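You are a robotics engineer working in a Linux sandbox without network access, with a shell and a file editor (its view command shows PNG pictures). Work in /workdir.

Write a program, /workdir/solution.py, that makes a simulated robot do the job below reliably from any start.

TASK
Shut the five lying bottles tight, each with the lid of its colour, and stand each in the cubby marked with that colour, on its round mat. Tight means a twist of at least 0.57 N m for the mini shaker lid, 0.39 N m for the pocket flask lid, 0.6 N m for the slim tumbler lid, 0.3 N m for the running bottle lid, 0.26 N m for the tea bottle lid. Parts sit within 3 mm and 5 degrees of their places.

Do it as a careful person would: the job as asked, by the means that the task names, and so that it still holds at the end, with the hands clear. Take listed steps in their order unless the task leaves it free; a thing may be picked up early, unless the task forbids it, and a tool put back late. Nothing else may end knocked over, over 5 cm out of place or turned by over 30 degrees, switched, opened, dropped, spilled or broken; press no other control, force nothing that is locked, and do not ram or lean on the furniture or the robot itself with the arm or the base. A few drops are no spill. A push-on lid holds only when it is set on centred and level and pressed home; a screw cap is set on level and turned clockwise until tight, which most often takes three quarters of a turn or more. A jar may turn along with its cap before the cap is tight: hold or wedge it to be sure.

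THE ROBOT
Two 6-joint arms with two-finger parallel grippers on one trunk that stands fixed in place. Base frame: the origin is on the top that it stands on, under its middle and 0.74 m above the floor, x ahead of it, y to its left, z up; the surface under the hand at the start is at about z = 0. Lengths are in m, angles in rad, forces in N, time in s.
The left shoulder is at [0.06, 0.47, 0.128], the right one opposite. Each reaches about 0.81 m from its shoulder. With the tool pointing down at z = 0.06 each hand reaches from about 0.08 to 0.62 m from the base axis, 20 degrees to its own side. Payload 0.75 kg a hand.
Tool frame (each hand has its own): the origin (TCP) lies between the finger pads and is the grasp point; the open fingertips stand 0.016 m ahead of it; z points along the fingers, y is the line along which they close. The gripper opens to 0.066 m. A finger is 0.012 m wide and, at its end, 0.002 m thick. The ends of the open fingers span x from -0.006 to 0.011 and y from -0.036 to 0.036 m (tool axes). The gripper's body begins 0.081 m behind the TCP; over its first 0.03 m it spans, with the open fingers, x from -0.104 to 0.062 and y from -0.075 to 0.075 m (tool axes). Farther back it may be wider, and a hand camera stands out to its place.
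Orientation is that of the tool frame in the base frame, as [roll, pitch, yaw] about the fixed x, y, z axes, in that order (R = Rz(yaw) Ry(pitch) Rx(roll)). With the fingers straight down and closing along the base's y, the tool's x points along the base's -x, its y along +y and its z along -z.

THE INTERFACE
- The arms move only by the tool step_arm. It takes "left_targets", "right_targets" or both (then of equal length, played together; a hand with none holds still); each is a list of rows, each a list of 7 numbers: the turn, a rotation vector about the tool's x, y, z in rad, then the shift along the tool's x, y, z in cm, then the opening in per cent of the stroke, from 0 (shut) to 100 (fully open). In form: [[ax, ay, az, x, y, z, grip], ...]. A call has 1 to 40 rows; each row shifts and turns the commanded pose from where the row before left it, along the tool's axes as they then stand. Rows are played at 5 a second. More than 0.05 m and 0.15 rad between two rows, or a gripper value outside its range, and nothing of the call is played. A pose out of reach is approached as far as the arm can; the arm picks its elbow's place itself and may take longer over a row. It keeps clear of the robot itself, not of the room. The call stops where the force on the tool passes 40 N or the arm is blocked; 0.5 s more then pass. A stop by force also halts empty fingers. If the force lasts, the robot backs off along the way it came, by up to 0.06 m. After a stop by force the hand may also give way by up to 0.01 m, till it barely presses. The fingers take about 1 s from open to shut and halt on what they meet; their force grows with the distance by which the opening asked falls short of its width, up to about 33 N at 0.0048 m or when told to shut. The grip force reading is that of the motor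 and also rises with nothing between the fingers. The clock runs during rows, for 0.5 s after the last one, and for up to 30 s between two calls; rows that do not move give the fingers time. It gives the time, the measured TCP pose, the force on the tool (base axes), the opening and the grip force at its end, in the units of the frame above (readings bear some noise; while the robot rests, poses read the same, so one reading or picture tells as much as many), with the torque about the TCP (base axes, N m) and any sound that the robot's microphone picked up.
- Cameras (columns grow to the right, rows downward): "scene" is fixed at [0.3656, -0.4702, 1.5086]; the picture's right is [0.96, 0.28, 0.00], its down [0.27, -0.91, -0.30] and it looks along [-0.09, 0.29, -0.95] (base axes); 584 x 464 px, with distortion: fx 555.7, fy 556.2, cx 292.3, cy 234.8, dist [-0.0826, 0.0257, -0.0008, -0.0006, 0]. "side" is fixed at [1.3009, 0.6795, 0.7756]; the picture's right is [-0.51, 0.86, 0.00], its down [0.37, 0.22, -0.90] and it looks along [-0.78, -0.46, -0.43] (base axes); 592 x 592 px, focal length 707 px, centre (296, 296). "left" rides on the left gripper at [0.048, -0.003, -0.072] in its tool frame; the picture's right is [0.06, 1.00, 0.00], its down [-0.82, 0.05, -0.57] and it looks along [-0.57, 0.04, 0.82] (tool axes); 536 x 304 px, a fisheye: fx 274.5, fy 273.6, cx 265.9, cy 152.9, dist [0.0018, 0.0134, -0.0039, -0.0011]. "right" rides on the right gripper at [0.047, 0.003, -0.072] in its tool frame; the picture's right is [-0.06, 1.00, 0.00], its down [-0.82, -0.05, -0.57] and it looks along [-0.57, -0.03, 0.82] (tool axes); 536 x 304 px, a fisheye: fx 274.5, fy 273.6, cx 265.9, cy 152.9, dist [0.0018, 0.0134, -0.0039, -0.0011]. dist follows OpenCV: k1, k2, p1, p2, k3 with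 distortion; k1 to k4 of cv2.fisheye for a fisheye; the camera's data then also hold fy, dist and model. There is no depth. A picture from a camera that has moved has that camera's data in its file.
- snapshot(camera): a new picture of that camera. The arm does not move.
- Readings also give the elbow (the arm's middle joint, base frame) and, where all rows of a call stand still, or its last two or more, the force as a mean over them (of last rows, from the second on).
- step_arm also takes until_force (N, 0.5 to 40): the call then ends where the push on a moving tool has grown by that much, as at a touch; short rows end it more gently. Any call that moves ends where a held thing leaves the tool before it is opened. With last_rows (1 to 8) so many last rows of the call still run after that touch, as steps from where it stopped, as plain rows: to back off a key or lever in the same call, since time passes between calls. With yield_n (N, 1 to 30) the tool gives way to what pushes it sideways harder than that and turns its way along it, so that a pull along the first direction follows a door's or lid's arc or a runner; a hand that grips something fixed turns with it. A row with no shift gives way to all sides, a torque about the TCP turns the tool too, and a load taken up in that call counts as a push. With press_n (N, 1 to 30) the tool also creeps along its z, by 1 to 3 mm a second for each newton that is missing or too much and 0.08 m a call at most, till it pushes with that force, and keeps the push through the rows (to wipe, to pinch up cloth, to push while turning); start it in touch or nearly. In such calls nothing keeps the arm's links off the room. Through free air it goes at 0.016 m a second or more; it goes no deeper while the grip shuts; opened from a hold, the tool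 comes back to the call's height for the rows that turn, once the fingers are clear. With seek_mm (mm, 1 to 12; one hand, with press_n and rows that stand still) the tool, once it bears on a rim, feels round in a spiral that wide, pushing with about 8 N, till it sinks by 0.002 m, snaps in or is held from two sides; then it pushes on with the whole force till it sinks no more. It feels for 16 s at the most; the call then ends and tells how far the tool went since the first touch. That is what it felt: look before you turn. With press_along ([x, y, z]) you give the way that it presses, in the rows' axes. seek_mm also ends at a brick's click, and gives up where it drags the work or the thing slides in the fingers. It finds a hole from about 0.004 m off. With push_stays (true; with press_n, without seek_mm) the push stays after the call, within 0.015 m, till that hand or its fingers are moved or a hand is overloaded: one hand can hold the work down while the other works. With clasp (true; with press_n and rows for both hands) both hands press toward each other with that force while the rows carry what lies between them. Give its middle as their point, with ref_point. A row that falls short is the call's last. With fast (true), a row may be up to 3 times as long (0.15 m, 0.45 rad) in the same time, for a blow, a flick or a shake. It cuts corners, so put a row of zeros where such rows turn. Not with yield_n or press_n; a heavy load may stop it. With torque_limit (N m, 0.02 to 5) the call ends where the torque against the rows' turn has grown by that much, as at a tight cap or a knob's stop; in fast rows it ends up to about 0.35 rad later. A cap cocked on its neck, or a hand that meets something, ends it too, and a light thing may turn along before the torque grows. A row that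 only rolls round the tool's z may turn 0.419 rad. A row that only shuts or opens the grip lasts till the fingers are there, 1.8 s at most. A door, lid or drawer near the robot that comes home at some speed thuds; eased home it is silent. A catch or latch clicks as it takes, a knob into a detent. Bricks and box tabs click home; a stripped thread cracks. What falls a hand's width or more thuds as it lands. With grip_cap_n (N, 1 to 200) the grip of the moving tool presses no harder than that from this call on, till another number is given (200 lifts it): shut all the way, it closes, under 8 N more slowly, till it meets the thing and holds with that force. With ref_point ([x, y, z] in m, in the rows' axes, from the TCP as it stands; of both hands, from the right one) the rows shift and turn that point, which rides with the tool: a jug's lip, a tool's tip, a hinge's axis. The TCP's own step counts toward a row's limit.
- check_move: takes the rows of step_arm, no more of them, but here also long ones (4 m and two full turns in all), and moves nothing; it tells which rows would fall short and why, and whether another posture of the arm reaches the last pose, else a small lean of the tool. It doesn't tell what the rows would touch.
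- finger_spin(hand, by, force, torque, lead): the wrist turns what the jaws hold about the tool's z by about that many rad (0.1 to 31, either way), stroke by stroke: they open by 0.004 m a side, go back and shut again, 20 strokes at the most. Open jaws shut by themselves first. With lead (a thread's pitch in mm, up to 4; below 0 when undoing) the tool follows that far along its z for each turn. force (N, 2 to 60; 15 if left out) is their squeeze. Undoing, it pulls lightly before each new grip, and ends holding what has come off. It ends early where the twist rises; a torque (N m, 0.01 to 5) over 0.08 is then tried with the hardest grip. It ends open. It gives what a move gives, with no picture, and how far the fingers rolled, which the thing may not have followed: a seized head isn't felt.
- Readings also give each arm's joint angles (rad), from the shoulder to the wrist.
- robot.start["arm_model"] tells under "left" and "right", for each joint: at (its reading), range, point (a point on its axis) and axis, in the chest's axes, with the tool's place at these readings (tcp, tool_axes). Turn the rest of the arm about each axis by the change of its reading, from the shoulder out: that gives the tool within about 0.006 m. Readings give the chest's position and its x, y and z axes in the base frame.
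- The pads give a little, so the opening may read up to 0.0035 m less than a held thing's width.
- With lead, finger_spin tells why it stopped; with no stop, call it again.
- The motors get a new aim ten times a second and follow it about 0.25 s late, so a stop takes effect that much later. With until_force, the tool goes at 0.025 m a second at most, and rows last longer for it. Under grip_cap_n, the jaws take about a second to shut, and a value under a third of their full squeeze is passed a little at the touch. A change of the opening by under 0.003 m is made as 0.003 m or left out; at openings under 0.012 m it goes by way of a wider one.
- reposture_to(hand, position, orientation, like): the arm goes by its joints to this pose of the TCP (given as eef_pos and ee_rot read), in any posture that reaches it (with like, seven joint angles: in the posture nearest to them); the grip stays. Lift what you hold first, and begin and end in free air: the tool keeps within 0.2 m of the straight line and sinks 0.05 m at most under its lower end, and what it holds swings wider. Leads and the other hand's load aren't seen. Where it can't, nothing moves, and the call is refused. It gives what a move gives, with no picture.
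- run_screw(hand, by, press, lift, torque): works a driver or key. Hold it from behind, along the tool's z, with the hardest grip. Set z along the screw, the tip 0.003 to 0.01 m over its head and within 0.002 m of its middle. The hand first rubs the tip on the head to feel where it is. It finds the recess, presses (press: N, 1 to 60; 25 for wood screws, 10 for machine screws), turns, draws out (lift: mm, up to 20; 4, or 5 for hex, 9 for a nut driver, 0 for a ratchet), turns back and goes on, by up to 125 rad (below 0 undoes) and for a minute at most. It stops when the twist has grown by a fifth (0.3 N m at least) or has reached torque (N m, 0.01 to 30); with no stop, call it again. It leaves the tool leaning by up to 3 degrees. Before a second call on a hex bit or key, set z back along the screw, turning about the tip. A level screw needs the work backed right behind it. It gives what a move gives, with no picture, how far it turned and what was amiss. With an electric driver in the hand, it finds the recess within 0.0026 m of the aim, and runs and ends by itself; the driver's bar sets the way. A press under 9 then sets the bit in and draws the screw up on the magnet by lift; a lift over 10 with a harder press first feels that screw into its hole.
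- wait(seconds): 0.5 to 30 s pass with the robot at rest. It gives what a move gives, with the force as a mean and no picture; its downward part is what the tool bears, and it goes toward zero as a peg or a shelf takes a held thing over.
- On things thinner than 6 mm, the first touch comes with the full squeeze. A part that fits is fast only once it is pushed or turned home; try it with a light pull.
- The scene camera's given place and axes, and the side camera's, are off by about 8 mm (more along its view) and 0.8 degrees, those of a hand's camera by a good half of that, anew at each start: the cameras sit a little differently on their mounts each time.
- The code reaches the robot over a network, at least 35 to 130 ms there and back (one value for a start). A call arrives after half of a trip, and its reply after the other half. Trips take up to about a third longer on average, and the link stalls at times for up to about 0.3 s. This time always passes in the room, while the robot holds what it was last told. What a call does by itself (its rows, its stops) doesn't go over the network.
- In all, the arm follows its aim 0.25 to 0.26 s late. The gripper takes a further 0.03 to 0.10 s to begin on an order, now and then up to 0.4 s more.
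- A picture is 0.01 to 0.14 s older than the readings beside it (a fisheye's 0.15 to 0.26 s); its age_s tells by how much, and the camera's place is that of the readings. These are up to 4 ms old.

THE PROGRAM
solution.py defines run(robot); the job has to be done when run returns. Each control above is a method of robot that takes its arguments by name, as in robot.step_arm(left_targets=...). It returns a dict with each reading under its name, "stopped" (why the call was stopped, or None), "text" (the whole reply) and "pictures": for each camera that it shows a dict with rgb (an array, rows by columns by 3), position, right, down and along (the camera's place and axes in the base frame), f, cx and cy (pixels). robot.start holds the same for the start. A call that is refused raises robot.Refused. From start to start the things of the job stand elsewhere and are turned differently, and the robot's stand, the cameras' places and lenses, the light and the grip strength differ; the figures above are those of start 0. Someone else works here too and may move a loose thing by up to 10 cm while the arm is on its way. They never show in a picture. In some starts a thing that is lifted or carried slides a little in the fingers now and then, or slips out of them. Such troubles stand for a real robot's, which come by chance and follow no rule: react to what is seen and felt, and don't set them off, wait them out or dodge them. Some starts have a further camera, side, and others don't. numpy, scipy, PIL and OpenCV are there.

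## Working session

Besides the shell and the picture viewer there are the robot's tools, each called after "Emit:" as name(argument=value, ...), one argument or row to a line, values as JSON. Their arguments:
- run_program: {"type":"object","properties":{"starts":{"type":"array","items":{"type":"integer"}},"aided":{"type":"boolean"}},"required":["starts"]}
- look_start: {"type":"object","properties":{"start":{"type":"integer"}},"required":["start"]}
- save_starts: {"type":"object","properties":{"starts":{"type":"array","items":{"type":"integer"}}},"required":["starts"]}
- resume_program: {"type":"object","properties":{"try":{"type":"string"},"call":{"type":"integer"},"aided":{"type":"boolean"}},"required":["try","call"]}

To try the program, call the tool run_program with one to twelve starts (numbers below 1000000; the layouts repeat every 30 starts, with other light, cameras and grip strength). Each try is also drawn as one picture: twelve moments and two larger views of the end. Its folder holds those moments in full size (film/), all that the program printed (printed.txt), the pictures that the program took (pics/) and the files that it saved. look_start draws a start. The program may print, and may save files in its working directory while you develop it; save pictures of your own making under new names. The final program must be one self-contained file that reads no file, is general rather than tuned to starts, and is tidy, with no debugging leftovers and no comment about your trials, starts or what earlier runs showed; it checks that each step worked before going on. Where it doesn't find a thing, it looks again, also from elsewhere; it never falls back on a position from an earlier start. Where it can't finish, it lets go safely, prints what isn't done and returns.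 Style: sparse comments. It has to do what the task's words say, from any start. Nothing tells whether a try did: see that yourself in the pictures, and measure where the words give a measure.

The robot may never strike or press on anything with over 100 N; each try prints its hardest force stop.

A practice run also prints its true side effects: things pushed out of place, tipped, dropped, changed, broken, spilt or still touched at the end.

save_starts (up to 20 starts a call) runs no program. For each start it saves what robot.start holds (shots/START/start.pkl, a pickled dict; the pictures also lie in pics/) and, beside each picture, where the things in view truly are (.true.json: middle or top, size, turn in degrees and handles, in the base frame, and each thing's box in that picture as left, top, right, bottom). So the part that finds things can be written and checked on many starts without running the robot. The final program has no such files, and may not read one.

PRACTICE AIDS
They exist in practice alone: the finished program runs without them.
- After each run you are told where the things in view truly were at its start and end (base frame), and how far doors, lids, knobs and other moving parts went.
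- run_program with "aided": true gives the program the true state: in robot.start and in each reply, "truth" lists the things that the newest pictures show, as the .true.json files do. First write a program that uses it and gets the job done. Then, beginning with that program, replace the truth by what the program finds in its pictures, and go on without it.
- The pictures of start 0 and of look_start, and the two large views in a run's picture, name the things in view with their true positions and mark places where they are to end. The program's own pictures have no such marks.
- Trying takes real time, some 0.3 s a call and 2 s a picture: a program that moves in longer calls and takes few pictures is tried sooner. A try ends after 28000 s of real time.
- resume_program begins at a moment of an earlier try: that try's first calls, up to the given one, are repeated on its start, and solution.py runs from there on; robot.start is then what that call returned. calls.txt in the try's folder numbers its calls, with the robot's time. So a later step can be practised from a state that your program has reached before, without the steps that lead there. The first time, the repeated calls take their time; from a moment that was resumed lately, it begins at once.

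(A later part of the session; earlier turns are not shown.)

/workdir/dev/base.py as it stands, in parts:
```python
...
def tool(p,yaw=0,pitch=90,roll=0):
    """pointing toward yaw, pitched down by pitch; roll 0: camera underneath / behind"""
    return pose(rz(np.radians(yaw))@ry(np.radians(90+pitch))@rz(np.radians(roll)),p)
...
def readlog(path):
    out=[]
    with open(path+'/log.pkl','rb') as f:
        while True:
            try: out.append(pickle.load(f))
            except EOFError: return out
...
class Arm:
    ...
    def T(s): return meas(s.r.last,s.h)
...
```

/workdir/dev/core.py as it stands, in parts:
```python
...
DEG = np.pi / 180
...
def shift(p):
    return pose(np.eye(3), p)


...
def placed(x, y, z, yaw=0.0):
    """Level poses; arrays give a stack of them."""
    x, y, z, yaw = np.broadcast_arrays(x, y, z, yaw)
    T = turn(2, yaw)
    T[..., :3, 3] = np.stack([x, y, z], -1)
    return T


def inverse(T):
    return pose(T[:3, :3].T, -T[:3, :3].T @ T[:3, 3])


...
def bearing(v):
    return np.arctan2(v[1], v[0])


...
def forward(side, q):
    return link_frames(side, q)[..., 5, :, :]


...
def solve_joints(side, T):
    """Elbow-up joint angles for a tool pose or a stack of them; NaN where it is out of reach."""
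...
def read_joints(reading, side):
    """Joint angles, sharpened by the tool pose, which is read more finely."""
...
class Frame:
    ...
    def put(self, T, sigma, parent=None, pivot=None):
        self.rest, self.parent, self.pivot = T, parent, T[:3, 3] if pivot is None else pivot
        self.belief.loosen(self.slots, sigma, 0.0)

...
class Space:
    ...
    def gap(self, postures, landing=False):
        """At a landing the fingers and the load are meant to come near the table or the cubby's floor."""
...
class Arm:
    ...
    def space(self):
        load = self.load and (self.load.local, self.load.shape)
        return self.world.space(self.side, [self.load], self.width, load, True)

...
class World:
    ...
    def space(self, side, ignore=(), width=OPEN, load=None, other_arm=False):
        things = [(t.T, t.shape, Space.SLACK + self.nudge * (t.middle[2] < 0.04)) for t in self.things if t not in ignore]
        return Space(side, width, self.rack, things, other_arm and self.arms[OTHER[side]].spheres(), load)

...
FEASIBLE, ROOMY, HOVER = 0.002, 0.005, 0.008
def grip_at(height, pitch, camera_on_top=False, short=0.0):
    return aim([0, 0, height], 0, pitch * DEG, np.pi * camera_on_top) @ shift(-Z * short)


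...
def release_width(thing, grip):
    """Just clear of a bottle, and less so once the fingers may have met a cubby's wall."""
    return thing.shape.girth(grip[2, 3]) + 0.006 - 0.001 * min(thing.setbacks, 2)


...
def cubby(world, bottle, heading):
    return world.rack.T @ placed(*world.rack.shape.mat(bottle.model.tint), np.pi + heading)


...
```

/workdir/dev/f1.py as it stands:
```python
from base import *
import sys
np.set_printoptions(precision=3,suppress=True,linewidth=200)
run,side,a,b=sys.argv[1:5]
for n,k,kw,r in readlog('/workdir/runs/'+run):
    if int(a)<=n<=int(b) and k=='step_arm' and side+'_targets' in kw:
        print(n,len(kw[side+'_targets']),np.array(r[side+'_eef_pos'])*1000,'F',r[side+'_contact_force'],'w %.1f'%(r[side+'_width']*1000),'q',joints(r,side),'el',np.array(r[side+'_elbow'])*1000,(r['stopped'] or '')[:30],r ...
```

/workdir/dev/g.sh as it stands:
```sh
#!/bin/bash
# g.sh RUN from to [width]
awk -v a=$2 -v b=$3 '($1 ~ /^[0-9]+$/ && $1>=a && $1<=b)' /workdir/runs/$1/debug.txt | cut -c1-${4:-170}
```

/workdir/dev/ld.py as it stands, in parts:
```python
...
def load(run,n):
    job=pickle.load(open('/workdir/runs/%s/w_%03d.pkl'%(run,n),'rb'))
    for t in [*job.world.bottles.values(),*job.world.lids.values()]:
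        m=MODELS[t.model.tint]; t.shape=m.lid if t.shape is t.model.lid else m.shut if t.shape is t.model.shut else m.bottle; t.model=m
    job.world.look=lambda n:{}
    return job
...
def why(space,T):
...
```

```bash
cd /workdir/dev; cat aid.py | sed -n 1,40p; cat w1.py; echo; cat w2.py; cat ld.py; python3 f1.py 034_start60002 right 134 170 | cut -c1-190
```

```text
"""dev world initialised from the truth"""
from core import *
from base import Log
import pickle
np.set_printoptions(precision=2,suppress=True,linewidth=200)
COL={m.name:t for t,m in MODELS.items()}
def truth_frame(t):
    c=np.array(t['centre'],float)
    if 'lid' in t['name']: return MODELS[COL[t['name'][:-4]]].lid,shift([c[0],c[1],t['foot_top_z'][0]])
    b=MODELS[COL[t['name']]].bottle; T=turn(2,(t['yaw']-90)*DEG)@turn(1,t['tilt']*DEG)
    return b,shift(c-T[:3,2]*b.height/2)@T
def diff(A,B): return np.r_[(B[:3,3]-A[:3,3])*1000,rotvec(B[:3,:3]@A[:3,:3].T)/DEG]
class Aid:
    def __init__(s,robot,rx,ry):
        s.robot=Log(robot); st=s.reading=robot.start; B=s.belief=Belief(); s.arms={h:Arm(s,h) for h in SIDE}; s.cams={}; s.white={}; s.things={}
        for t in st.get('truth',[]):
            sh,T=truth_frame(t); s.things[t['name']]=Frame(B,T,[0,0,.01*('lid' not in t['name']),.0005,.0005,0],shape=sh)
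        s.rack=Frame(B,shift([rx,ry,0]),[0,0,.002,.001,.001,0],shape=Rack(['blue','green','orange','pink','cream']))
        for c,p in st['pictures'].items():
            v=View(p); s.white[c]=v.white
            if c in SIDE:
                tool=s.arms[c].tool; s.cams[c]=Frame(B,inverse(read_pose(st,c))@v.stated,[.3*DEG]*3+[.005]*3,tool); S,B.P=fit(v,s.cams[c],[tool])
            else: s.cams[c]=Frame(B,v.stated,[.6*DEG]*3+[.008]*3)
            S,B.P=fit(v,s.cams[c],[s.rack,*s.things.values()])
    def look(s,c,only=None):
        r=s.robot.snapshot(camera=c); s.truth={t['name']:t for t in r.get('truth',[])}; v=View(r['pictures'][c],s.white[c])
        T0=s.cams[c].T; S,s.belief.P=fit(v,s.cams[c],only or [s.rack,*s.things.values()])
        print(s.robot.n,'look',c,'innov',diff(T0,s.cams[c].T),' '.join('%s%s:%d/%d'%(getattr(t.shape,'tint','rack')[:2],'L'*int(getattr(t.shape,'height',1)<.05),x.support,x.against) for t,x in S.items() if x.support+x.against>8))
        if S: np.save('dbg_%03d.npy'%s.robot.n,np.vstack([np.c_[x.pixels,np.where(x.sure<.3,0,1+(np.abs(x.miss)>1))] for x in S.values()]))
        return S
    def space(s,arm,ignore=()):
        o=s.arms[OTHER[arm.side]]
        return Space(arm.side,arm.width,s.rack,[(t.T,t.shape) for t in s.things.values() if t is not arm.load and t not in ignore],o.spheres(),arm.load and (arm.load.local,arm.load.shape))
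    def save(s):
        r=s.robot; s.robot=None; pickle.dump(s,open('w_%03d.pkl'%r.n,'wb')); s.robot=r; print('saved',r.n)
    def tr(s,*names):
        r=s.robot.snapshot(camera='side'); s.truth={t['name']:t for t in r.get('truth',[])}
        return [(t['centre'],t['yaw'],t['tilt'],t['foot_top_z'],{k:v for k,v in t.items() if k not in ('name','centre','yaw','tilt','foot_top_z','size','box')}) for n in names for t in [s.truth.get(n)] if t]
def resume(robot,run,n):
    w=pickle.load(open('/workdir/runs/%s/w_%03d.pkl'%(run,n),'rb')); w.robot=Log(robot); w.robot.n=n; return w
from ld import *
from base import readlog
run='033_start60002'
L={n:r for n,k,kw,r in readlog('/workdir/runs/'+run)}
job=load(run,173); w=job.world; b=w.bottles['orange']; show(w)
arm=w.arms['left']
for n in (147,148,152,154,183,185,187):
    q=read_joints(L[n],'left')+arm.linkage.error; T=forward('left',q)@arm.tool.local
    sp=w.space('left',[b],0.0576 if n!=147 else .0506)
    M=inverse(w.rack.T)@T
    print(n,(M[:3,3]*1000).round(1),'heading %.1f pitch %.1f'%((bearing(-M[:3,2]))/DEG,np.arcsin(-M[2,2])/DEG),'roll %.1f'%(np.arcsin(M[2,1])/DEG),why(sp,T))
for side in SIDE:
  for pitch in (14,20,24,28,34):
    g=shelving_grip(b,pitch); sp=w.space(side,[b],release_width(b,g))
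    print(side,pitch,' | '.join('%d: %s'%(h,' '.join(why(sp,cubby(w,b,h*DEG*SIDE[side])@g).split()[1:8:6])) for h in (0,3,5,7,9,11)))
print(plan_shelving(w,b))

from ld import *
run='033_start60002'
job=load(run,173); w=job.world; b=w.bottles['orange']
for t in w.wanted:
    if t is not b: t.found=False
for rx,ry in ((.2135,0),):
  w.rack.put(shift([rx,ry,0]),np.zeros(6))
  for short in (.006,.008,.009,.010):
   for drop in (.005,.009,.015,.02):
    out=[]
    for pitch in range(26,38,2):
        g=grip_at(b.model.shoulder-drop,pitch,True,short); side='left'
        sp=w.space(side,[b],release_width(b,g),(inverse(g),b.shape)); H=np.arange(-12,13)*DEG
        s=sp.rating(placed(0,0,np.array([[0],[HOVER]]))@cubby(w,b,H)@g).min(0); k=s.argmax()
        out.append('%d:%.1f@%d(%.1f)'%(pitch,s[k]*1000,round(H[k]/DEG),1000*cubby_room(w,side,b,g,H[k]) if s[k]>-.003 else np.nan))
    print(short,drop,*out)
import sys,pickle,time
import core
from core import *
np.set_printoptions(precision=2,suppress=True,linewidth=200)
import __main__
__main__.Refused=type("Refused",(Exception,),{})
def load(run,n):
    job=pickle.load(open('/workdir/runs/%s/w_%03d.pkl'%(run,n),'rb'))
    for t in [*job.world.bottles.values(),*job.world.lids.values()]:
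        m=MODELS[t.model.tint]; t.shape=m.lid if t.shape is t.model.lid else m.shut if t.shape is t.model.shut else m.bottle; t.model=m
    job.world.look=lambda n:{}
    return job
def show(w):
    print('rack',w.rack.T[:3,3]*1000,bearing(w.rack.T[:3,0])/DEG)
    for t in w.wanted: print(t.name,t.found,(t.middle*1000).round(),'lean %.0f'%(t.lean/DEG),'yaw %.0f'%(bearing(t.T[:3,2])/DEG),'cap'*t.capped,'tight'*t.tight,'shelved'*bool(t.shelved),t.moves,t.setbacks)
def why(space,T):
    q=solve_joints(space.side,T)[None]
    c,r=arm_spheres(space.side,q,space.width); c=c[0]
    d=space.rack[1].distance(apply(space.rack[0],c))-r
    out=[]
    for nm,m in (('up',COVER_LINK==1),('fore',(COVER_LINK>1)&(COVER_LINK<5)),('hand',(COVER_LINK==5)&(COVER_SLIDE==0)),('fing',COVER_SLIDE!=0)):
        out.append('%s %.1f'%(nm,d[m].min()*1000))
    return ' '.join(out)+' q3 %.2f q5 %.2f'%(q[0,2],q[0,4])
135 3 [225.4  -6.  137.5] F [16.5, 24.3, -1.1] w 56.5 q [0.923 0.866 0.853 0.939 1.977 1.199] el [ 221.  -257.1  276.9]  
136 3 [225.6  -6.5 137.2] F [14.9, 23.9, -1.3] w 56.0 q [0.923 0.864 0.853 0.932 1.976 1.197] el [ 221.  -257.1  278.1]  
137 3 [225.7  -6.7 137.1] F [10.8, 16.5, -5.2] w 56.0 q [0.923 0.862 0.853 0.93  1.976 1.197] el [ 221.  -257.1  278.1]  
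138 3 [225.6  -6.6 137.3] F [4.7, 8.7, -5.6] w 55.9 q [0.925 0.862 0.852 0.929 1.976 1.196] el [ 221.  -257.1  278.1]  
139 3 [225.5  -6.8 137.4] F [6.4, 9.2, -4.2] w 55.7 q [0.925 0.862 0.852 0.929 1.977 1.194] el [ 221.  -257.1  278.1]  
140 2 [218.   -9.4 138.1] F [7.6, 10.1, -0.2] w 51.2 q [0.937 0.862 0.857 0.927 2.    1.194] el [ 218.1 -255.   278. ]  
141 4 [217.7 -10.3 138.8] F [2.4, 2.5, -11.2] w 51.1 q [0.937 0.862 0.857 0.929 2.005 1.201] el [ 218.1 -255.   278. ]  
142 4 [221.3 -11.  145. ] F [0.8, -1.1, -13.6] w 51.1 q [0.932 0.862 0.833 0.932 2.021 1.229] el [ 218.8 -255.9  277.9]  
143 3 [221.4 -11.  145.1] F [12.2, 11.0, -10.6] w 51.1 q [0.932 0.862 0.834 0.932 2.019 1.227] el [ 218.8 -255.9  277.9]  
144 3 [221.3  -9.5 147.8] F [19.8, 21.9, -5.5] w 51.1 q [0.93  0.852 0.843 0.939 2.009 1.204] el [ 218.9 -258.   281. ]  
145 3 [221.   -9.4 148. ] F [11.7, 12.2, -1.7] w 51.1 q [0.93  0.852 0.846 0.942 2.007 1.204] el [ 218.1 -258.   281.1]  
147 3 [221.  -10.  149.6] F [-8.3, -14.3, -3.2] w 51.2 q [0.932 0.866 0.815 0.942 2.032 1.206] el [ 219.1 -255.8  277.1]  
148 4 [221.   -7.7 145.9] F [-7.9, -14.0, -1.7] w 51.2 q [0.935 0.883 0.794 0.942 2.035 1.225] el [ 220.1 -253.1  273. ]  
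149 3 [221.   -7.3 145.2] F [7.0, 10.1, -1.0] w 51.2 q [0.935 0.883 0.798 0.942 2.032 1.22 ] el [ 220.1 -253.1  273. ]  
150 3 [219.1  -8.  139.4] F [10.8, 15.6, -1.6] w 51.2 q [0.935 0.881 0.824 0.942 2.021 1.203] el [ 220.1 -253.1  273. ]  
151 3 [222.8  -9.2 141.2] F [4.1, 5.1, -5.4] w 51.2 q [0.929 0.881 0.817 0.942 2.026 1.211] el [ 220.9 -254.   273.1]  
152 4 [223.1  -8.2 138.2] F [-7.7, -9.8, 2.1] w 51.1 q [0.93  0.885 0.819 0.941 2.018 1.203] el [ 221.1 -254.   272.1]  
153 4 [224.2  -8.6 142.7] F [0.3, 1.2, -6.4] w 51.1 q [0.927 0.883 0.808 0.946 2.026 1.211] el [ 221.9 -254.   272.1]  
154 3 [223.7  -8.7 147.4] F [1.1, 1.4, -5.6] w 51.1 q [0.927 0.874 0.808 0.949 2.028 1.22 ] el [ 221.1 -255.2  275.1]  
156 3 [224.2  -9.  146.5] F [-9.1, -10.5, -1.4] w 51.1 q [0.929 0.878 0.803 0.944 2.03  1.225] el [ 220.9 -255.   274. ]  
157 3 [224.8  -8.4 143.1] F [-2.5, -3.2, 0.8] w 51.1 q [0.929 0.883 0.803 0.941 2.026 1.215] el [ 222. -254.  273.]  
158 4 [225.7  -8.4 138.3] F [3.0, 5.5, 5.3] w 51.1 q [0.925 0.888 0.812 0.939 2.019 1.197] el [ 222.9 -254.1  271. ]  
159 4 [225.8  -9.1 141.8] F [2.9, 4.5, -5.6] w 51.1 q [0.925 0.888 0.799 0.944 2.032 1.218] el [ 222.9 -254.1  271. ]  
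160 3 [225.9  -8.7 145.2] F [0.9, 1.7, -6.8] w 51.1 q [0.925 0.885 0.794 0.948 2.033 1.22 ] el [ 222.  -254.   272.2]  
162 3 [225.8  -8.8 144.6] F [13.5, 16.7, -2.3] w 51.1 q [0.925 0.881 0.801 0.944 2.028 1.22 ] el [ 222.1 -254.9  273.1]  
163 3 [225.2  -9.2 142.9] F [5.1, 6.0, -3.6] w 51.1 q [0.925 0.878 0.815 0.941 2.023 1.215] el [ 222. -255.  274.]  
164 4 [224.6  -9.8 138. ] F [1.5, 1.6, 4.2] w 51.1 q [0.925 0.881 0.827 0.937 2.016 1.197] el [ 222.1 -255.   273. ]  
165 2 [225.8  -6.9 138.4] F [0.2, 4.0, -2.2] w 56.2 q [0.925 0.881 0.822 0.942 2.005 1.199] el [ 222.1 -255.   273. ]  
167 3 [227.3  -6.8 138.1] F [22.3, 31.0, 0.1] w 55.1 q [0.918 0.86  0.857 0.937 1.974 1.196] el [ 222. -258.  278.]  
168 3 [228.5  -5.4 138.2] F [-2.0, 1.0, -2.6] w 56.4 q [0.916 0.855 0.866 0.939 1.958 1.199] el [ 222. -259.  280.] stopped in row 2 (right hand): 
170 5 [244.2 -10.1 152.2] F [-11.9, -14.6, -1.4] w 57.6 q [0.892 0.885 0.759 0.949 2.028 1.239] el [ 230.  -260.   272.1]  
```

```bash
cd /workdir/dev; cat > o1.py <<'E'
import sys,glob,re,numpy as np
for d in sorted(glob.glob('/workdir/runs/'+sys.argv[1])):
    out=[];last=''
    for l in open(d+'/debug.txt'):
        p=l.split()
        if len(p)<2: continue
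        if p[1]=='STEP' and p[2]=='shelve' and (len(sys.argv)<3 or p[3][:2] in sys.argv[2]): out.append('\n   %s %s%s:'%(p[0],p[3][:2],p[4])); on=1; rel=None
        elif p[1]=='STEP': on=0
        elif not out or not on: continue
        elif p[1]=='Setback:': out.append('SETBACK')
        elif p[1]=='>' and p[2]=='release': rel=int(p[0])
        elif p[1]=='off':
            v=[float(x) for x in re.findall(r'-?\d+\.?\d*',l[l.index('['):])]
            if 'held' in l: out.append('h')
            else:
                out.append(('i' if rel and int(p[0])-rel<=3 else 'o')+'(%.1f,%.1f)'%tuple(v))
    print(d[-5:],re.sub(r'h (?=h)','h',' '.join(out)))
E
python3 o1.py '034_*' or; python3 o1.py '034_*' | grep -c .
```

```text
60002 
   96 orr: hh i(0.0,1.5) hhh i(-1.0,-1.1) SETBACK 
   188 orl: o(-0.6,-2.3) h i(-3.1,-0.8) h i(-1.4,1.2) SETBACK 
   842 orl: o(-1.3,4.7) SETBACK 
   873 orl: o(-1.6,4.6) SETBACK 
   903 orl: o(-1.5,4.6) SETBACK 
   932 orl: o(-1.3,4.6) SETBACK
60011 
   97 orl: hhhh i(1.0,-1.1) h i(-0.6,-0.2) o(-0.3,-0.2) o(-0.1,-0.1)
60012 
   318 orl: h i(-1.7,-0.9) h i(-0.8,0.9) o(-1.2,0.6) o(-1.0,0.8)
60013 
   230 orr: hh i(-1.5,1.0) hh i(-0.7,-1.1) o(-0.6,-1.4) o(-0.5,-1.7)
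60014 
   425 orr: hh i(-0.5,0.4) o(-0.1,0.4) o(0.2,0.4)
60016 
   376 orr: hhhh i(-1.3,-0.9) h i(0.5,0.1) o(0.7,0.1) o(0.9,0.0)
60018 
   401 orl: hhhh i(-2.0,0.5) SETBACK 
   490 orl: hhhh i(-1.5,-0.5) hhhhh i(-0.2,-1.0) o(0.2,-1.0) o(0.3,-0.9)
60019 
   104 orr: h i(-0.5,0.2) o(-0.5,0.3) o(-0.3,0.1)
60023 
   353 orl: hh SETBACK 
   425 orl: SETBACK 
   737 orl: hhhh i(-2.2,0.9) SETBACK 
   819 orl: hhhh i(-1.1,0.3) o(-1.0,0.4) o(-0.8,0.4)
60025 
   351 orr: h i(-0.6,-0.1) o(-0.3,-0.3) o(-0.0,-0.5)
60028 
   117 orr: h i(-1.0,0.1) o(-0.8,-0.1) o(-0.8,-0.3)
60029 
   365 orr: hhhhh i(-1.7,-0.9) hhh i(0.3,0.9) o(0.3,0.6) o(0.6,0.6)
81
```

```bash
cd /workdir/dev; python3 o1.py '034_*' bl,gr,pi,cr | cut -c1-200; cat fin.py; python3 fin.py '034_*'
```

```text
60002 
   355 crl: h i(-0.3,-0.3) o(0.2,-0.3) o(0.4,-0.4) 
   469 blr: hh i(0.9,-0.8) o(1.1,-1.0) o(1.2,-1.4) 
   615 pil: hhh i(1.0,0.2) o(1.2,0.2) o(1.2,0.2) 
   771 grr: hhh i(-0.1,-1.4) hh i(1.3,0.5) h i(-0.2,1.1) o(-0.2,0.9) o(0.0,0.5)
60011 
   239 blr: hhh i(0.6,1.6) hh i(-0.5,-0.8) o(-0.3,-0.9) o(-0.2,-1.0) 
   383 pil: h i(-0.1,0.8) o(0.0,0.7) o(0.3,0.7) 
   504 crl: hhh i(-0.3,1.4) h i(0.9,-1.4) hhh i(0.1,0.1) o(0.6,-0.1) o(1.0,-0.1) 
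   693 grr: hh i(-2.1,1.0) h i(-0.5,-0.2) o(-0.3,-0.2) o(-0.0,-0.6)
60012 
   95 blr: h i(0.5,1.0) o(0.4,0.9) o(0.7,0.7) 
   206 pil: hhh i(0.1,-0.1) o(0.3,0.1) o(0.2,0.3) 
   457 crl: h i(0.4,0.1) o(0.9,-0.1) o(1.0,-0.1) 
   609 grr: h i(-0.2,-0.3) o(0.2,-0.5) o(0.5,-1.0)
60013 
   98 grr: hhhhhh i(-0.8,-0.5) o(-0.4,-0.6) o(-0.2,-0.6) 
   369 blr: hh i(0.2,-0.7) o(0.4,-1.0) o(0.5,-1.2) 
   490 crl: h i(-0.1,-0.3) o(0.2,-0.4) o(0.4,-0.4) 
   631 pil: h i(-0.2,-0.4) o(0.1,-0.4) o(0.5,-0.3)
60014 
   105 blr: hhh i(3.3,0.8) hhhh i(-0.8,-1.1) o(-0.8,-1.1) o(-1.1,-1.2) 
   285 crl: hhhh i(0.4,-0.3) o(0.9,-0.4) o(1.3,-0.5) 
   572 pil: hhh i(0.1,0.6) o(0.3,0.6) o(0.6,0.6) 
   729 grr: hhhh i(-1.1,-0.4) o(-0.6,-0.4) o(-0.3,-0.5)
60016 
   97 blr: hh i(0.6,0.4) o(0.8,0.2) o(1.2,-0.0) 
   252 pil: h i(-0.4,0.2) o(-0.2,-0.1) o(0.1,-0.4) 
   543 crl: h i(-0.5,0.3) o(-0.2,0.1) o(-0.2,0.0) 
   662 grr: hh i(-0.5,0.4) o(0.2,0.3) o(0.5,0.0)
60018 
   105 blr: hh i(-1.5,0.5) hhh i(0.0,-0.6) o(0.4,-0.9) o(0.6,-1.1) 
   266 crl: hhh i(1.8,0.2) h i(-0.1,-0.1) o(0.2,-0.3) o(0.3,-0.4) 
   683 grr: hhhh i(-0.1,0.6) o(0.6,0.5) o(0.8,0.1) 
   841 pil: hhhhhhhh i(1.5,0.1) hh i(-0.6,0.0) o(-0.5,-0.0) o(-0.4,-0.1)
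60019 
   233 crl: h i(0.1,-0.0) o(0.5,-0.2) o(0.5,-0.2) 
   363 blr: h i(0.5,0.9) o(0.6,0.7) o(0.7,0.5) 
   507 pil: h i(-0.4,0.6) o(-0.3,0.6) o(-0.1,0.7) 
   648 grr: h i(0.0,0.7) o(0.4,0.6) o(0.5,0.5)
60023 
   101 crl: h i(0.1,-0.7) o(0.4,-0.9) o(0.4,-0.9) 
   214 grr: hhh i(-0.6,1.2) h i(-0.8,-0.2) o(-0.6,-0.4) o(-0.6,-0.5) 
   555 blr: hh i(0.4,-0.2) o(0.5,-0.2) o(0.7,-0.3) 
   699 pil: hh i(-0.2,0.8) o(-0.1,0.7) o(-0.3,0.6)
60025 
   104 pil: h i(-0.8,-1.0) hhh i(-1.1,-0.1) o(-1.1,0.0) o(-1.2,0.1) 
   240 crl: h i(-0.3,-0.2) o(-0.1,-0.2) o(0.0,-0.2) 
   478 blr: hh i(0.6,0.1) o(0.0,-0.1) o(0.2,-0.3) 
   621 grr: hhh i(-1.9,-0.1) h i(-1.1,1.7) hhhh i(1.7,-1.2) h i(-0.3,0.2) o(-0.1,0.4) o(-0.0,0.1)
60028 
   238 blr: h i(-1.0,0.2) o(-0.6,0.1) o(-0.4,-0.1) 
   348 crl: hhhhh i(0.5,0.2) o(0.8,0.3) o(0.9,0.3) 
   490 grr: hhhhhh i(0.4,0.4) o(0.7,0.6) o(0.8,0.5) 
   660 pil: h i(-0.3,-0.5) o(0.0,-0.3) o(0.2,-0.5)
60029 
   97 blr: hh i(1.0,0.1) o(1.3,-0.3) o(1.2,-0.7) 
   235 crl: hhh i(1.3,0.3) hh i(0.4,-1.1) o(0.8,-1.2) o(0.8,-1.3) 
   648 grr: hh i(-1.7,0.5) h i(1.3,-0.2) o(1.5,-0.2) o(1.7,-0.4) 
   801 pil: h i(0.3,-0.3) o(0.3,-0.2) o(0.4,-0.3)
"""last estimated offset from the mat against the truth"""
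import re,glob,sys,numpy as np
from base import readlog
N={'bl':('pocket flask',-2),'gr':('running bottle',-1),'or':('tea bottle',0),'pi':('mini shaker',1),'cr':('slim tumbler',2)}
R={k:[] for k in N}
for d in sorted(sum((glob.glob('/workdir/runs/'+p) for p in sys.argv[1].split(',')),[])):
    s=int(d.split('start')[1])%30; x0,y0=(.2135,.05) if s in(0,4,9,11,17,21,26,27) else (.1635,0) if s in (6,7,14,15,20,22) else (.2135,0)
    last={}
    for n,k,kw,r in readlog(d):
        for t in r.get('truth',[]) if k=='snapshot' else []: last[t['name']]=t
    txt=open(d+'/debug.txt').read()
    for k,(name,i) in N.items():
        m=re.findall(r'off %sS  \[ *(-?[\d.]+) +(-?[\d.]+) *\]'%k,txt); t=last[name]
        e=(np.array(t['centre'][:2])-[x0,y0+.128*i])*1000
        if m and np.abs(e).max()<9: R[k].append([*map(float,m[-1]),*e,len(m)-2,s,x0])
for k,a in R.items():
    a=np.array(a); d=a[:,2:4]-a[:,:2]; r=np.hypot(a[:,2],a[:,3]); print(k,len(a),'true mean',a[:,2:4].mean(0).round(1),'sd',a[:,2:4].std(0).round(1),'| true-est',d.mean(0).round(1),d.std(0).round(1),'| worst',np.sort(r)[-4:].round(1),'re-entries %.1f'%a[:,4].mean())
bl 12 true mean [ 0.2 -0.4] sd [0.6 0.6] | true-est [-0.3  0.1] [0.3 0.3] | worst [1.1 1.1 1.1 1.8] re-entries 1.2
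gr 12 true mean [-0.4 -0.1] sd [0.9 0.6] | true-est [-0.7  0.1] [0.6 0.4] | worst [1.5 1.5 1.8 1.8] re-entries 1.7
or 12 true mean [-0.2  0.1] sd [0.8 1.3] | true-est [ 0.1 -0.2] [0.4 0.4] | worst [1.5 1.5 2.1 4.3] re-entries 2.2
pi 12 true mean [0.7 0.3] sd [0.6 0.5] | true-est [0.5 0.2] [0.4 0.3] | worst [1.1 1.5 1.5 1.8] re-entries 1.2
cr 12 true mean [ 1.  -0.3] sd [0.5 0.4] | true-est [0.4 0.1] [0.5 0.3] | worst [1.5 1.8 1.8 1.8] re-entries 1.3
```

```bash
cd /workdir/dev; sh g.sh 034_start60023 372 400 150 ; python3 f1.py 034_start60023 left 376 397 | cut -c1-150; grep -A3 -h Setback ../runs/034_start60023/debug.txt | grep -v Traceback | grep -E 'Setback' | cut -c1-250
```

```text
372   glide l [ 1.6 -2.  -0.3 -0.3 -0.1  0.2] q3 0.95
373   glide l [-0.4  0.2 -0.3 -0.1  0.1  0.1] q3 0.97
375 look left d0.3 orS*:140/0(-2,7,1|5d) 
376 > put_on_mat left
376 > seat left
377 look left d0.2 rack:27/0 orS*:108/0(-5,2,1) 
378   glide l [-0.6 -1.1  2.4 -0.4 -0.  -0.2] q3 0.87
379   glide l [-1.1 -0.5 -0.6 -0.1  0.3 -0.2] q3 0.88
379 > lower left
380   glide l [-2.8 -0.9  3.3 -0.2  1.   0. ] q3 0.90
380   off orS held [-5.  -1.3]
381   glide l [ 0.4  1.1 -5.5  0.1 -0.6 -0.1] q3 0.90
382   glide l [-0.   1.  -1.   0.3 -0.2 -0.1] q3 0.89
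383 look left d0.3 rack:23/0 orS*:105/0(-6,4,0) 
384   glide l [-1.9 -1.5  2.2 -0.1 -0.2 -0.2] q3 0.87
385   glide l [ 0.9 -0.   0.3 -0.2 -0.   0.1] q3 0.87
385 > lower left
386   glide l [-0.5 -0.2  3.3 -0.4  0.6  0.2] q3 0.89
386   off orS held [-0.8 -0.8]
387   glide l [ 0.8  1.  -4.1  0.4 -0.3 -0.2] q3 0.88
388   glide l [-0.3  0.1 -1.7  0.3  0.1 -0.1] q3 0.88
389 look left d0.4 rack:28/0 orS*:104/0(-6,3,0) 
390   glide l [-0.2 -0.1  2.3 -0.3 -0.2  0.2] q3 0.88
391   glide l [ 0.1  0.4  3.8 -0.4 -0.1 -0.1] q3 0.87
392   glide l [ 0.2 -0.1  3.8 -0.5 -0.2 -0. ] q3 0.87
393   glide l [ 0.5 -0.1  2.4 -0.2 -0.3  0.1] q3 0.87
394   glide l [-0.2  1.4  2.2  0.1 -0.  -0.2] q3 0.87
394 > lower left
395   event None stopped in row 5 (left hand): the arm was blocked (upper arm on something outside); the commanded pose is now the measured one
395 Setback: the left arm was stopped: stopped in row 5 (left hand): the arm was blocked (upper arm on something outside); the commanded pose is now t
395 Traceback (most recent call last):
395 > let_go
395 > free_hand right
396   glide r [ 1.7  0.1 -4.3  0.3  0.8  0.3] q3 1.72
396 > free_hand left
397 > put_aside left
397 > stand left
400 look left d0.0 orS*:140/0(-8,3,-1) 
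400 > lower left
376 7 [220.2  -6.3 146.3] F [12.7, -16.4, -2.6] w 51.3 q [0.927 0.855 0.866 1.005 1.934 1.119] el [218.9 258.  279.9]  
378 3 [218.   -7.5 146.8] F [2.0, -2.1, 1.6] w 51.3 q [0.93  0.859 0.867 1.019 1.934 1.114] el [219.1 256.8 279. ]  
379 3 [217.6  -7.  143.6] F [0.5, -2.2, 1.4] w 51.3 q [0.93  0.864 0.873 1.019 1.934 1.112] el [220.1 256.1 277.9]  
380 4 [216.1  -7.6 139.4] F [6.9, -9.4, 10.1] w 51.3 q [0.93  0.864 0.892 1.028 1.925 1.103] el [220. 256. 277.]  
381 4 [216.4  -6.4 141.9] F [6.1, -7.2, -6.0] w 51.3 q [0.93  0.857 0.892 1.018 1.925 1.105] el [219.  257.  279.2]  
382 3 [216.   -6.5 146.8] F [-5.7, 6.7, -4.4] w 51.3 q [0.93  0.855 0.881 1.028 1.936 1.122] el [219.  257.  280.2]  
384 3 [217.9  -7.8 146.7] F [-0.1, -1.6, 0.0] w 51.3 q [0.929 0.867 0.862 1.031 1.941 1.124] el [220.1 256.1 277. ]  
385 3 [221.   -6.1 144.6] F [1.5, -2.1, 1.0] w 51.3 q [0.922 0.867 0.869 1.033 1.939 1.114] el [222.1 257.  277.1]  
386 4 [219.8  -6.5 139.4] F [6.1, -8.0, 6.0] w 51.3 q [0.922 0.871 0.887 1.037 1.929 1.098] el [221.9 257.  276. ]  
387 4 [220.5  -5.4 143.5] F [-1.8, 2.7, -5.8] w 51.3 q [0.922 0.869 0.873 1.033 1.943 1.115] el [221.9 257.  276. ]  
388 3 [219.5  -6.3 146. ] F [1.7, -1.7, -6.7] w 51.3 q [0.922 0.867 0.871 1.045 1.943 1.122] el [222.  257.  277.1]  
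390 3 [220.2  -5.9 146.9] F [-3.8, 3.9, -0.8] w 51.3 q [0.92  0.867 0.871 1.045 1.944 1.114] el [222.  257.  277.1]  
391 3 [220.5  -5.4 148.4] F [-14.3, 17.5, -0.6] w 51.3 q [0.92  0.869 0.864 1.047 1.953 1.117] el [222.1 256.9 275.9]  
392 3 [220.6  -5.8 148.3] F [-10.9, 15.0, 1.5] w 51.3 q [0.92  0.869 0.862 1.047 1.951 1.117] el [222.1 256.9 275.9]  
393 3 [220.9  -5.8 146.8] F [-5.1, 5.8, 3.9] w 51.3 q [0.92  0.871 0.864 1.044 1.948 1.119] el [222.1 256.9 275.9]  
394 3 [220.1  -4.3 146.5] F [-17.7, 24.4, 3.3] w 51.3 q [0.92  0.871 0.867 1.044 1.955 1.121] el [222.1 256.9 275.9]  
395 5 [221.9  -1.3 144.1] F [-0.4, 0.3, -0.9] w 51.3 q [0.92  0.869 0.864 1.018 1.962 1.117] el [222.1 256.9 275.9] stopped in row 5 (left hand):  
397 2 [221.7  -0.5 144.4] F [-0.4, 0.1, -3.9] w 51.3 q [0.92  0.869 0.864 1.016 1.965 1.121] el [222.1 256.9 275.9]  
395 Setback: the left arm was stopped: stopped in row 5 (left hand): the arm was blocked (upper arm on something outside); the commanded pose is now the measured one
444 Setback: the tea bottle has slipped in the fingers
788 Setback: the left arm was stopped: stopped in row 3 (left hand): the arm was blocked (upper arm on something outside); the commanded pose is now the measured one
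```

```bash
cd /workdir; sed -n 60,171p src/10_geometry.py | grep -n -E 'class|def ' ; sed -n '/^class Model/,/^MODELS/p;/^MODELS/,/^$/p;/^class Rack/,/def outline/p' src/20_vision.py src/10_geometry.py
```

```text
4:def inverse(T):
8:def apply(T, points):
13:def between(A, B, share):
18:def apart(A, B):
22:def bearing(v):
26:def level(heading):
30:def twirled(T, toward):
36:def angle_between(a, b):
40:def aim(p, yaw, pitch, roll=0.0):
55:def shoulder(side):
59:def joint_signs(side):
63:def link_frames(side, q):
73:def forward(side, q):
77:def joint_screws(side, q):
84:def solve_joints(side, T):
100:def read_pose(reading, side):
104:def read_joints(reading, side):
class Rack:
    """The row of cubbies; its origin is on the table under the middle mat, x out of the openings."""
    PITCH, MAT, FLOOR, TOP, BOARD = 0.128, 0.038, 0.012, 0.2335, 0.012
    BACK, FRONT, LIP, HALF = -0.0565, 0.0353, 0.048, 0.326
    TAG_HALF, TAG_DEPTH = 0.035, 0.0327
    middle, tint = np.zeros(3), 'wood'

    def __init__(self, order):
        self.order = order
        walls = [((self.BACK, y - self.BOARD / 2, 0), (self.FRONT, y + self.BOARD / 2, self.TOP))
                 for y in (np.arange(6) - 2.5) * self.PITCH]
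        self.boxes = np.array(walls + [
            ((self.BACK, -self.HALF, 0), (self.LIP, self.HALF, self.FLOOR)),
            ((self.BACK, -self.HALF, self.TOP - self.BOARD), (self.FRONT, self.HALF, self.TOP)),
            ((self.BACK, -self.HALF, 0), (self.BACK + self.BOARD, self.HALF, self.TOP))])

    def mat(self, tint):
        return np.array([0, (self.order.index(tint) - 2) * self.PITCH, self.FLOOR])

    def floor(self, points):
        x, y = points[..., 0], points[..., 1]
        return self.FLOOR * ((self.BACK < x) & (x < self.LIP) & (np.abs(y) < self.HALF))

    def depth(self, eye, rays):
        with np.errstate(all='ignore'):
            t = (self.boxes - eye) / rays[:, None, None]
        enter, leave = t.min(2).max(-1), t.max(2).min(-1)
        return np.where((enter < leave) & (enter > 0), enter, np.inf).min(1)

    def blends(self, eye, rays, tint):
        if tint not in self.order:
            return False
        mat = self.mat(tint)
        floor = eye + rays * (mat[2] - eye[2]) / np.minimum(rays[:, 2:], -1e-6)
        return np.linalg.norm(floor - mat, axis=1) < self.MAT + 0.004

    def outline(self, eye, f):
class Model:
    """Sizes of one bottle and its lid, given in mm, and the twist that shuts it."""
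    NECK, FOOT, BEVEL, WALL = 0.0206, 0.0078, 0.001, 0.0027
    lead, travel = 0.004 / (2 * np.pi), 0.006  # how far the lid sinks in a radian, and in all

    def __init__(self, name, tint, twist, steel, bottle, lid):
        self.name, self.tint, self.twist, self.steel = name, tint, twist, steel
        r, neck, length, slope = np.array(bottle) / 1000
        lid_r, self.skirt, boss_r, boss_h, cover = np.array(lid) / 1000
        self.neck, self.seat, self.shoulder = neck, length - cover, length - self.NECK - slope
        bare = 0 if steel else 1
        foot = [(0, 0, 0), (r, 0, 0), (r, self.FOOT, 1)] if steel else [(0, 0, 1), (r, 0, 1)]
        body = foot + [(r, self.shoulder, 1), (neck, length - self.NECK, bare)]
        boss = [(boss_r, self.skirt, bare), (boss_r, self.skirt + boss_h, bare)] if boss_r else []
        lid = [(lid_r, 0, 1), (lid_r, self.skirt - self.BEVEL, 1), (lid_r - self.BEVEL, self.skirt, 1),
               *boss, (0, self.skirt + boss_h, 1)]
        self.bottle = Solid(tint, body + [(neck, length, 1), (neck - self.WALL, length, bare), (0, length, bare)])
        self.lid = Solid(tint, [(0, 0, 1)] + lid)
        self.shut = Solid(tint, body + [(neck, self.seat, 1)] + [(a, h + self.seat, c) for a, h, c in lid])


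# bottle: radius, neck radius, length, shoulder height
# lid: radius, height, radius and height of the boss on its top, depth of the neck in it when shut
MODELS = {m.tint: m for m in (
MODELS = {m.tint: m for m in (
    Model('mini shaker', 'pink', 0.57, False, (27.7, 23.2, 145, 2), (28.3, 23.3, 0, 0, 16)),
    Model('pocket flask', 'blue', 0.39, True, (23.9, 19.3, 158.3, 3.3), (23.8, 31.6, 12.55, 0.8, 16.5)),
    Model('slim tumbler', 'cream', 0.6, True, (27.45, 23.3, 135.5, 3.4), (27.75, 25.5, 0, 0, 16.4)),
    Model('running bottle', 'green', 0.3, False, (26.4, 17.2, 158, 13.7), (21.6, 25.7, 7.5, 9, 16.1)),
    Model('tea bottle', 'orange', 0.26, True, (25.9, 20.75, 150.1, 3.5), (25.4, 27.8, 14.25, 0.6, 16.7)))}
```

```bash
cd /workdir/dev; cat > w3.py <<'E'
from ld import *
run='033_start60002'
job=load(run,173); w=job.world; b=w.bottles['orange']
for t in w.wanted:
    if t is not b: t.found=False
w.rack.put(shift([.2135,0,0]),np.zeros(6))
side='left'; H=np.arange(-4,13)*DEG
print('shoulder',b.model.shoulder,'seat',b.model.seat,'top',b.shape.height)
for short in (.006,.009):
  for h in (b.model.shoulder-.009,b.model.shoulder-.002,b.model.seat+.008,b.model.seat+.014,b.model.seat+.02):
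    out=[]
    for pitch in range(12,38,3):
        g=grip_at(h,pitch,True,short)
        sp=w.space(side,[b],release_width(b,g),(inverse(g),b.shape))
        P=placed(0,0,np.array([[0],[HOVER]]))@cubby(w,b,H)@g
        s=sp.gap(solve_joints(side,P),True).min(0); k=s.argmax()
        out.append('%d:%.1f@%d q%.2f'%(pitch,s[k]*1000,round(H[k]/DEG),solve_joints(side,P[0,k])[2]))
    print(short,'%.3f'%h,' | '.join(out))
g=grip_at(b.model.shoulder-.009,28,True,.006); sp=w.space(side,[b],release_width(b,g))
for hd in (0,2,4,6,8): print(hd,why(sp,cubby(w,b,hd*DEG)@g))
g=grip_at(b.model.seat+.014,22,True,.006); sp=w.space(side,[b],release_width(b,g))
for hd in (0,2,4,6,8): print(hd,why(sp,cubby(w,b,hd*DEG)@g))
E
OMP_NUM_THREADS=1 python3 w3.py
```

```text
shoulder 0.12599999999999997 seat 0.1334 top 0.1618
0.006 0.117 12:-4.1@12 q1.02 | 15:-2.9@11 q1.00 | 18:-2.4@10 q0.98 | 21:-0.9@8 q0.93 | 24:0.1@7 q0.91 | 27:0.7@6 q0.89 | 30:0.1@4 q0.84 | 33:-4.4@1 q0.78 | 36:-9.1@0 q0.77
0.006 0.124 12:-3.4@12 q1.02 | 15:-2.0@10 q0.97 | 18:-1.5@9 q0.94 | 21:-0.2@7 q0.89 | 24:0.7@7 q0.90 | 27:1.7@6 q0.88 | 30:0.1@4 q0.83 | 33:-4.4@1 q0.76 | 36:-9.1@0 q0.75
0.006 0.141 12:-1.2@9 q0.92 | 15:-0.3@8 q0.89 | 18:-0.1@8 q0.89 | 21:0.4@7 q0.86 | 24:1.2@6 q0.84 | 27:2.0@5 q0.81 | 30:1.4@4 q0.79 | 33:-1.1@2 q0.74 | 36:-2.1@0 q0.70
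0.006 0.147 12:-1.1@9 q0.91 | 15:-0.2@8 q0.88 | 18:0.7@7 q0.85 | 21:0.8@6 q0.82 | 24:0.7@5 q0.80 | 27:-1.4@9 q0.91 | 30:-3.3@2 q0.71 | 33:-5.0@2 q0.72 | 36:-6.7@1 q0.71
0.006 0.153 12:-1.0@8 q0.88 | 15:-0.2@8 q0.87 | 18:0.2@7 q0.84 | 21:-1.8@5 q0.78 | 24:-4.4@4 q0.75 | 27:-5.5@2 q0.69 | 30:-7.1@1 q0.66 | 33:-9.0@0 q0.64 | 36:-11.3@2 q0.72
0.009 0.117 12:-3.7@11 q0.98 | 15:-3.0@11 q0.99 | 18:-2.0@10 q0.96 | 21:-0.5@8 q0.91 | 24:-0.1@7 q0.89 | 27:0.6@6 q0.87 | 30:1.5@5 q0.85 | 33:-1.9@2 q0.78 | 36:-6.7@0 q0.74
0.009 0.124 12:-3.2@11 q0.98 | 15:-1.9@10 q0.95 | 18:-0.3@9 q0.93 | 21:1.3@8 q0.90 | 24:2.3@7 q0.88 | 27:3.2@6 q0.86 | 30:2.6@5 q0.84 | 33:-1.9@2 q0.77 | 36:-6.7@0 q0.73
0.009 0.141 12:-1.3@9 q0.91 | 15:-1.1@9 q0.90 | 18:-0.3@8 q0.88 | 21:0.6@7 q0.85 | 24:1.3@6 q0.82 | 27:1.8@5 q0.79 | 30:1.2@4 q0.77 | 33:-0.7@3 q0.75 | 36:-2.4@1 q0.70
0.009 0.147 12:-0.6@9 q0.90 | 15:-0.3@8 q0.87 | 18:-0.3@7 q0.84 | 21:0.6@7 q0.84 | 24:-0.0@6 q0.81 | 27:-2.4@4 q0.75 | 30:-4.6@2 q0.69 | 33:-6.7@1 q0.67 | 36:-8.4@0 q0.65
0.009 0.153 12:-0.6@9 q0.89 | 15:-0.3@8 q0.86 | 18:0.1@7 q0.82 | 21:-2.1@7 q0.82 | 24:-4.1@5 q0.76 | 27:-6.0@3 q0.70 | 30:-7.8@3 q0.71 | 33:-9.4@2 q0.68 | 36:-10.9@1 q0.66
0 up -14.1 fore -9.5 hand 4.9 fing 4.6 q3 0.72 q5 2.05
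2 up -7.5 fore -3.2 hand 4.9 fing 3.3 q3 0.78 q5 2.01
4 up -1.4 fore 2.7 hand 4.8 fing 2.2 q3 0.84 q5 1.98
6 up 4.3 fore 8.2 hand 4.7 fing 0.6 q3 0.89 q5 1.94
8 up 9.8 fore 13.3 hand 4.5 fing -0.8 q3 0.94 q5 1.90
0 up -23.1 fore -12.8 hand 12.1 fing 5.1 q3 0.62 q5 2.14
2 up -11.9 fore -3.5 hand 12.1 fing 3.9 q3 0.69 q5 2.10
4 up -4.7 fore 2.7 hand 11.9 fing 2.7 q3 0.76 q5 2.05
6 up 1.9 fore 8.7 hand 11.8 fing 1.1 q3 0.82 q5 2.02
8 up 8.0 fore 14.3 hand 11.5 fing -0.3 q3 0.88 q5 1.98
```

```bash
cd /workdir/dev; cat > w4.py <<'E'
from ld import *
from base import readlog
import glob,os,re
for s,side,n0,calls in ((60002,'right',187,(135,140,145,164,165,167)),(60002,'left',256,(197,205,206,212,225,226,232)),(60023,'left',424,(380,386,391,394)),(60018,'left',489,(453,454,455,456))):
    run='034_start%d'%s
    ns=sorted(int(re.findall(r'w_(\d+)',f)[0]) for f in glob.glob('/workdir/runs/%s/w_*'%run))
    L={n:r for n,k,kw,r in readlog('/workdir/runs/'+run)}
    job=load(run,min(ns,key=lambda n:abs(n-n0))); w=job.world; b=w.bottles['orange']; arm=w.arms[side]
    print(s,side,'rack',(w.rack.T[:3,3]*1000).round(1),'%.2f'%(bearing(w.rack.T[:3,0])/DEG),'err',(arm.linkage.error/DEG).round(2))
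    for n in calls:
        if side+'_width' not in L[n]: continue
        q=read_joints(L[n],side)+w.belief.x[arm.linkage.offset]; T=forward(side,q)@arm.tool.local
        sp=w.space(side,[b],L[n][side+'_width']); M=inverse(w.rack.T)@T
        print('  ',n,(M[:3,3]*1000).round(1),'w %.1f'%(sp.width*1000),'heading %.1f pitch %.1f'%((bearing(-M[:3,2]))/DEG,np.arcsin(-M[2,2])/DEG),'roll %.1f'%(np.arcsin(M[2,1])/DEG),why(sp,T),L[n][side+'_contact_force'])
E
OMP_NUM_THREADS=1 python3 w4.py
```

```text
60002 right rack [219.4  -1.1  -0. ] 0.38 err [ 0.38  0.14  0.15 -0.54 -2.29 -3.21]
   135 [  7.3   1.8 132.2] w 56.5 heading -6.8 pitch 29.9 roll 0.4 up 3.6 fore 7.7 hand 3.2 fing 2.7 q3 0.85 q5 1.94 [16.5, 24.3, -1.1]
   140 [ -0.3  -1.6 132.8] w 51.2 heading -4.2 pitch 29.8 roll -0.4 up 4.2 fore 8.4 hand -3.6 fing 3.4 q3 0.85 q5 1.96 [7.6, 10.1, -0.2]
   145 [  2.7  -1.5 142.8] w 51.1 heading -5.2 pitch 29.7 roll 0.5 up 6.4 fore 13.0 hand -2.0 fing 2.7 q3 0.84 q5 1.97 [11.7, 12.2, -1.7]
   164 [  6.3  -1.9 132.7] w 51.1 heading -4.5 pitch 29.4 roll -0.1 up 0.5 fore 4.4 hand 3.1 fing 3.3 q3 0.82 q5 1.98 [1.5, 1.6, 4.2]
   165 [  7.5   0.9 133.1] w 56.2 heading -5.5 pitch 29.5 roll 0.5 up 0.2 fore 4.3 hand 3.8 fing 2.9 q3 0.82 q5 1.97 [0.2, 4.0, -2.2]
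   167 [  9.2   0.9 132.8] w 55.1 heading -7.1 pitch 30.1 roll 0.5 up 4.6 fore 8.9 hand 4.4 fing 2.7 q3 0.85 q5 1.94 [22.3, 31.0, 0.1]
60002 left rack [219.1  -1.4  -0. ] 0.41 err [-1.82 -0.08 -0.04  4.01 -0.32  0.8 ]
   197 [  5.4  -3.3 129.2] w 56.8 heading 6.2 pitch 28.1 roll -0.4 up -0.2 fore 1.1 hand 5.7 fing 4.0 q3 0.84 q5 1.94 [11.5, -15.8, -0.9]
   205 [  4.3   0.1 130.1] w 50.6 heading 6.3 pitch 26.9 roll -0.3 up 2.4 fore 2.8 hand 6.3 fing 3.7 q3 0.87 q5 1.94 [-6.2, 8.1, 0.6]
   206 [  4.9  -1.5 131. ] w 56.2 heading 7.0 pitch 26.7 roll -0.7 up 2.5 fore 2.9 hand 6.7 fing 2.1 q3 0.87 q5 1.94 [2.6, -6.4, -0.8]
   212 [  3.4  -0.1 131.8] w 54.6 heading 6.4 pitch 28.1 roll -0.0 up 4.7 fore 6.6 hand 2.8 fing 2.0 q3 0.87 q5 1.93 [11.9, -16.1, -5.1]
   225 [  6.5   1.3 132.7] w 50.6 heading 4.6 pitch 26.7 roll 0.5 up -2.6 fore -1.6 hand 7.8 fing 4.2 q3 0.81 q5 1.99 [-5.0, 7.5, 3.4]
   226 [  6.5   0.8 132.3] w 56.6 heading 4.8 pitch 26.7 roll 0.2 up -2.6 fore -1.6 hand 7.8 fing 1.4 q3 0.81 q5 1.98 [5.2, -8.1, 0.2]
   232 [  8.4   1.8 129.7] w 51.6 heading 6.8 pitch 28.6 roll -0.3 up 5.0 fore 6.5 hand 7.4 fing 1.8 q3 0.88 q5 1.93 [12.0, -21.0, -14.4]
60023 left rack [207.4   1.9  -0. ] 0.15 err [ 0.99 -0.1   0.25 -3.36  1.95  0.97]
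   380 [  2.4  -0.6 132.8] w 51.3 heading 4.0 pitch 26.4 roll -0.5 up 1.2 fore 6.5 hand 4.3 fing 5.4 q3 0.89 q5 1.96 [6.9, -9.4, 10.1]
   386 [  5.9   0.4 132.8] w 51.3 heading 4.4 pitch 25.8 roll -0.8 up 0.5 fore 5.4 hand 8.6 fing 4.1 q3 0.89 q5 1.96 [6.1, -8.0, 6.0]
   391 [  6.8   1.3 141.7] w 51.3 heading 4.0 pitch 25.5 roll -0.9 up 1.0 fore 7.9 hand 8.0 fing 3.6 q3 0.87 q5 1.99 [-14.3, 17.5, -0.6]
   394 [  6.5   2.4 139.8] w 51.3 heading 3.6 pitch 25.4 roll -0.2 up 0.6 fore 7.1 hand 7.9 fing 3.0 q3 0.87 q5 1.99 [-17.7, 24.4, 3.3]
60018 left rack [213.7  -0.9  -0. ] -0.05 err [-0.18  0.    0.12  0.68 -0.12  1.98]
   453 [ -6.4   5.  136.5] w 50.7 heading 2.2 pitch 27.0 roll 1.6 up 3.3 fore 7.5 hand -6.0 fing 0.6 q3 0.87 q5 1.99 [4.9, -5.1, -13.1]
   454 [ -5.8   5.  137.6] w 50.7 heading 2.3 pitch 27.0 roll 1.4 up 3.4 fore 7.9 hand -6.0 fing 1.1 q3 0.87 q5 1.99 [3.1, -1.2, -17.2]
   455 [ -3.3   4.  140.8] w 50.7 heading 2.8 pitch 27.4 roll 0.7 up 3.4 fore 9.1 hand -4.6 fing 2.1 q3 0.86 q5 1.99 [4.3, -2.1, -17.1]
   456 [ -3.1   3.7 141. ] w 50.7 heading 3.0 pitch 27.5 roll 0.5 up 3.9 fore 9.7 hand -4.6 fing 2.2 q3 0.86 q5 1.99 [24.5, -26.1, -12.3]
```

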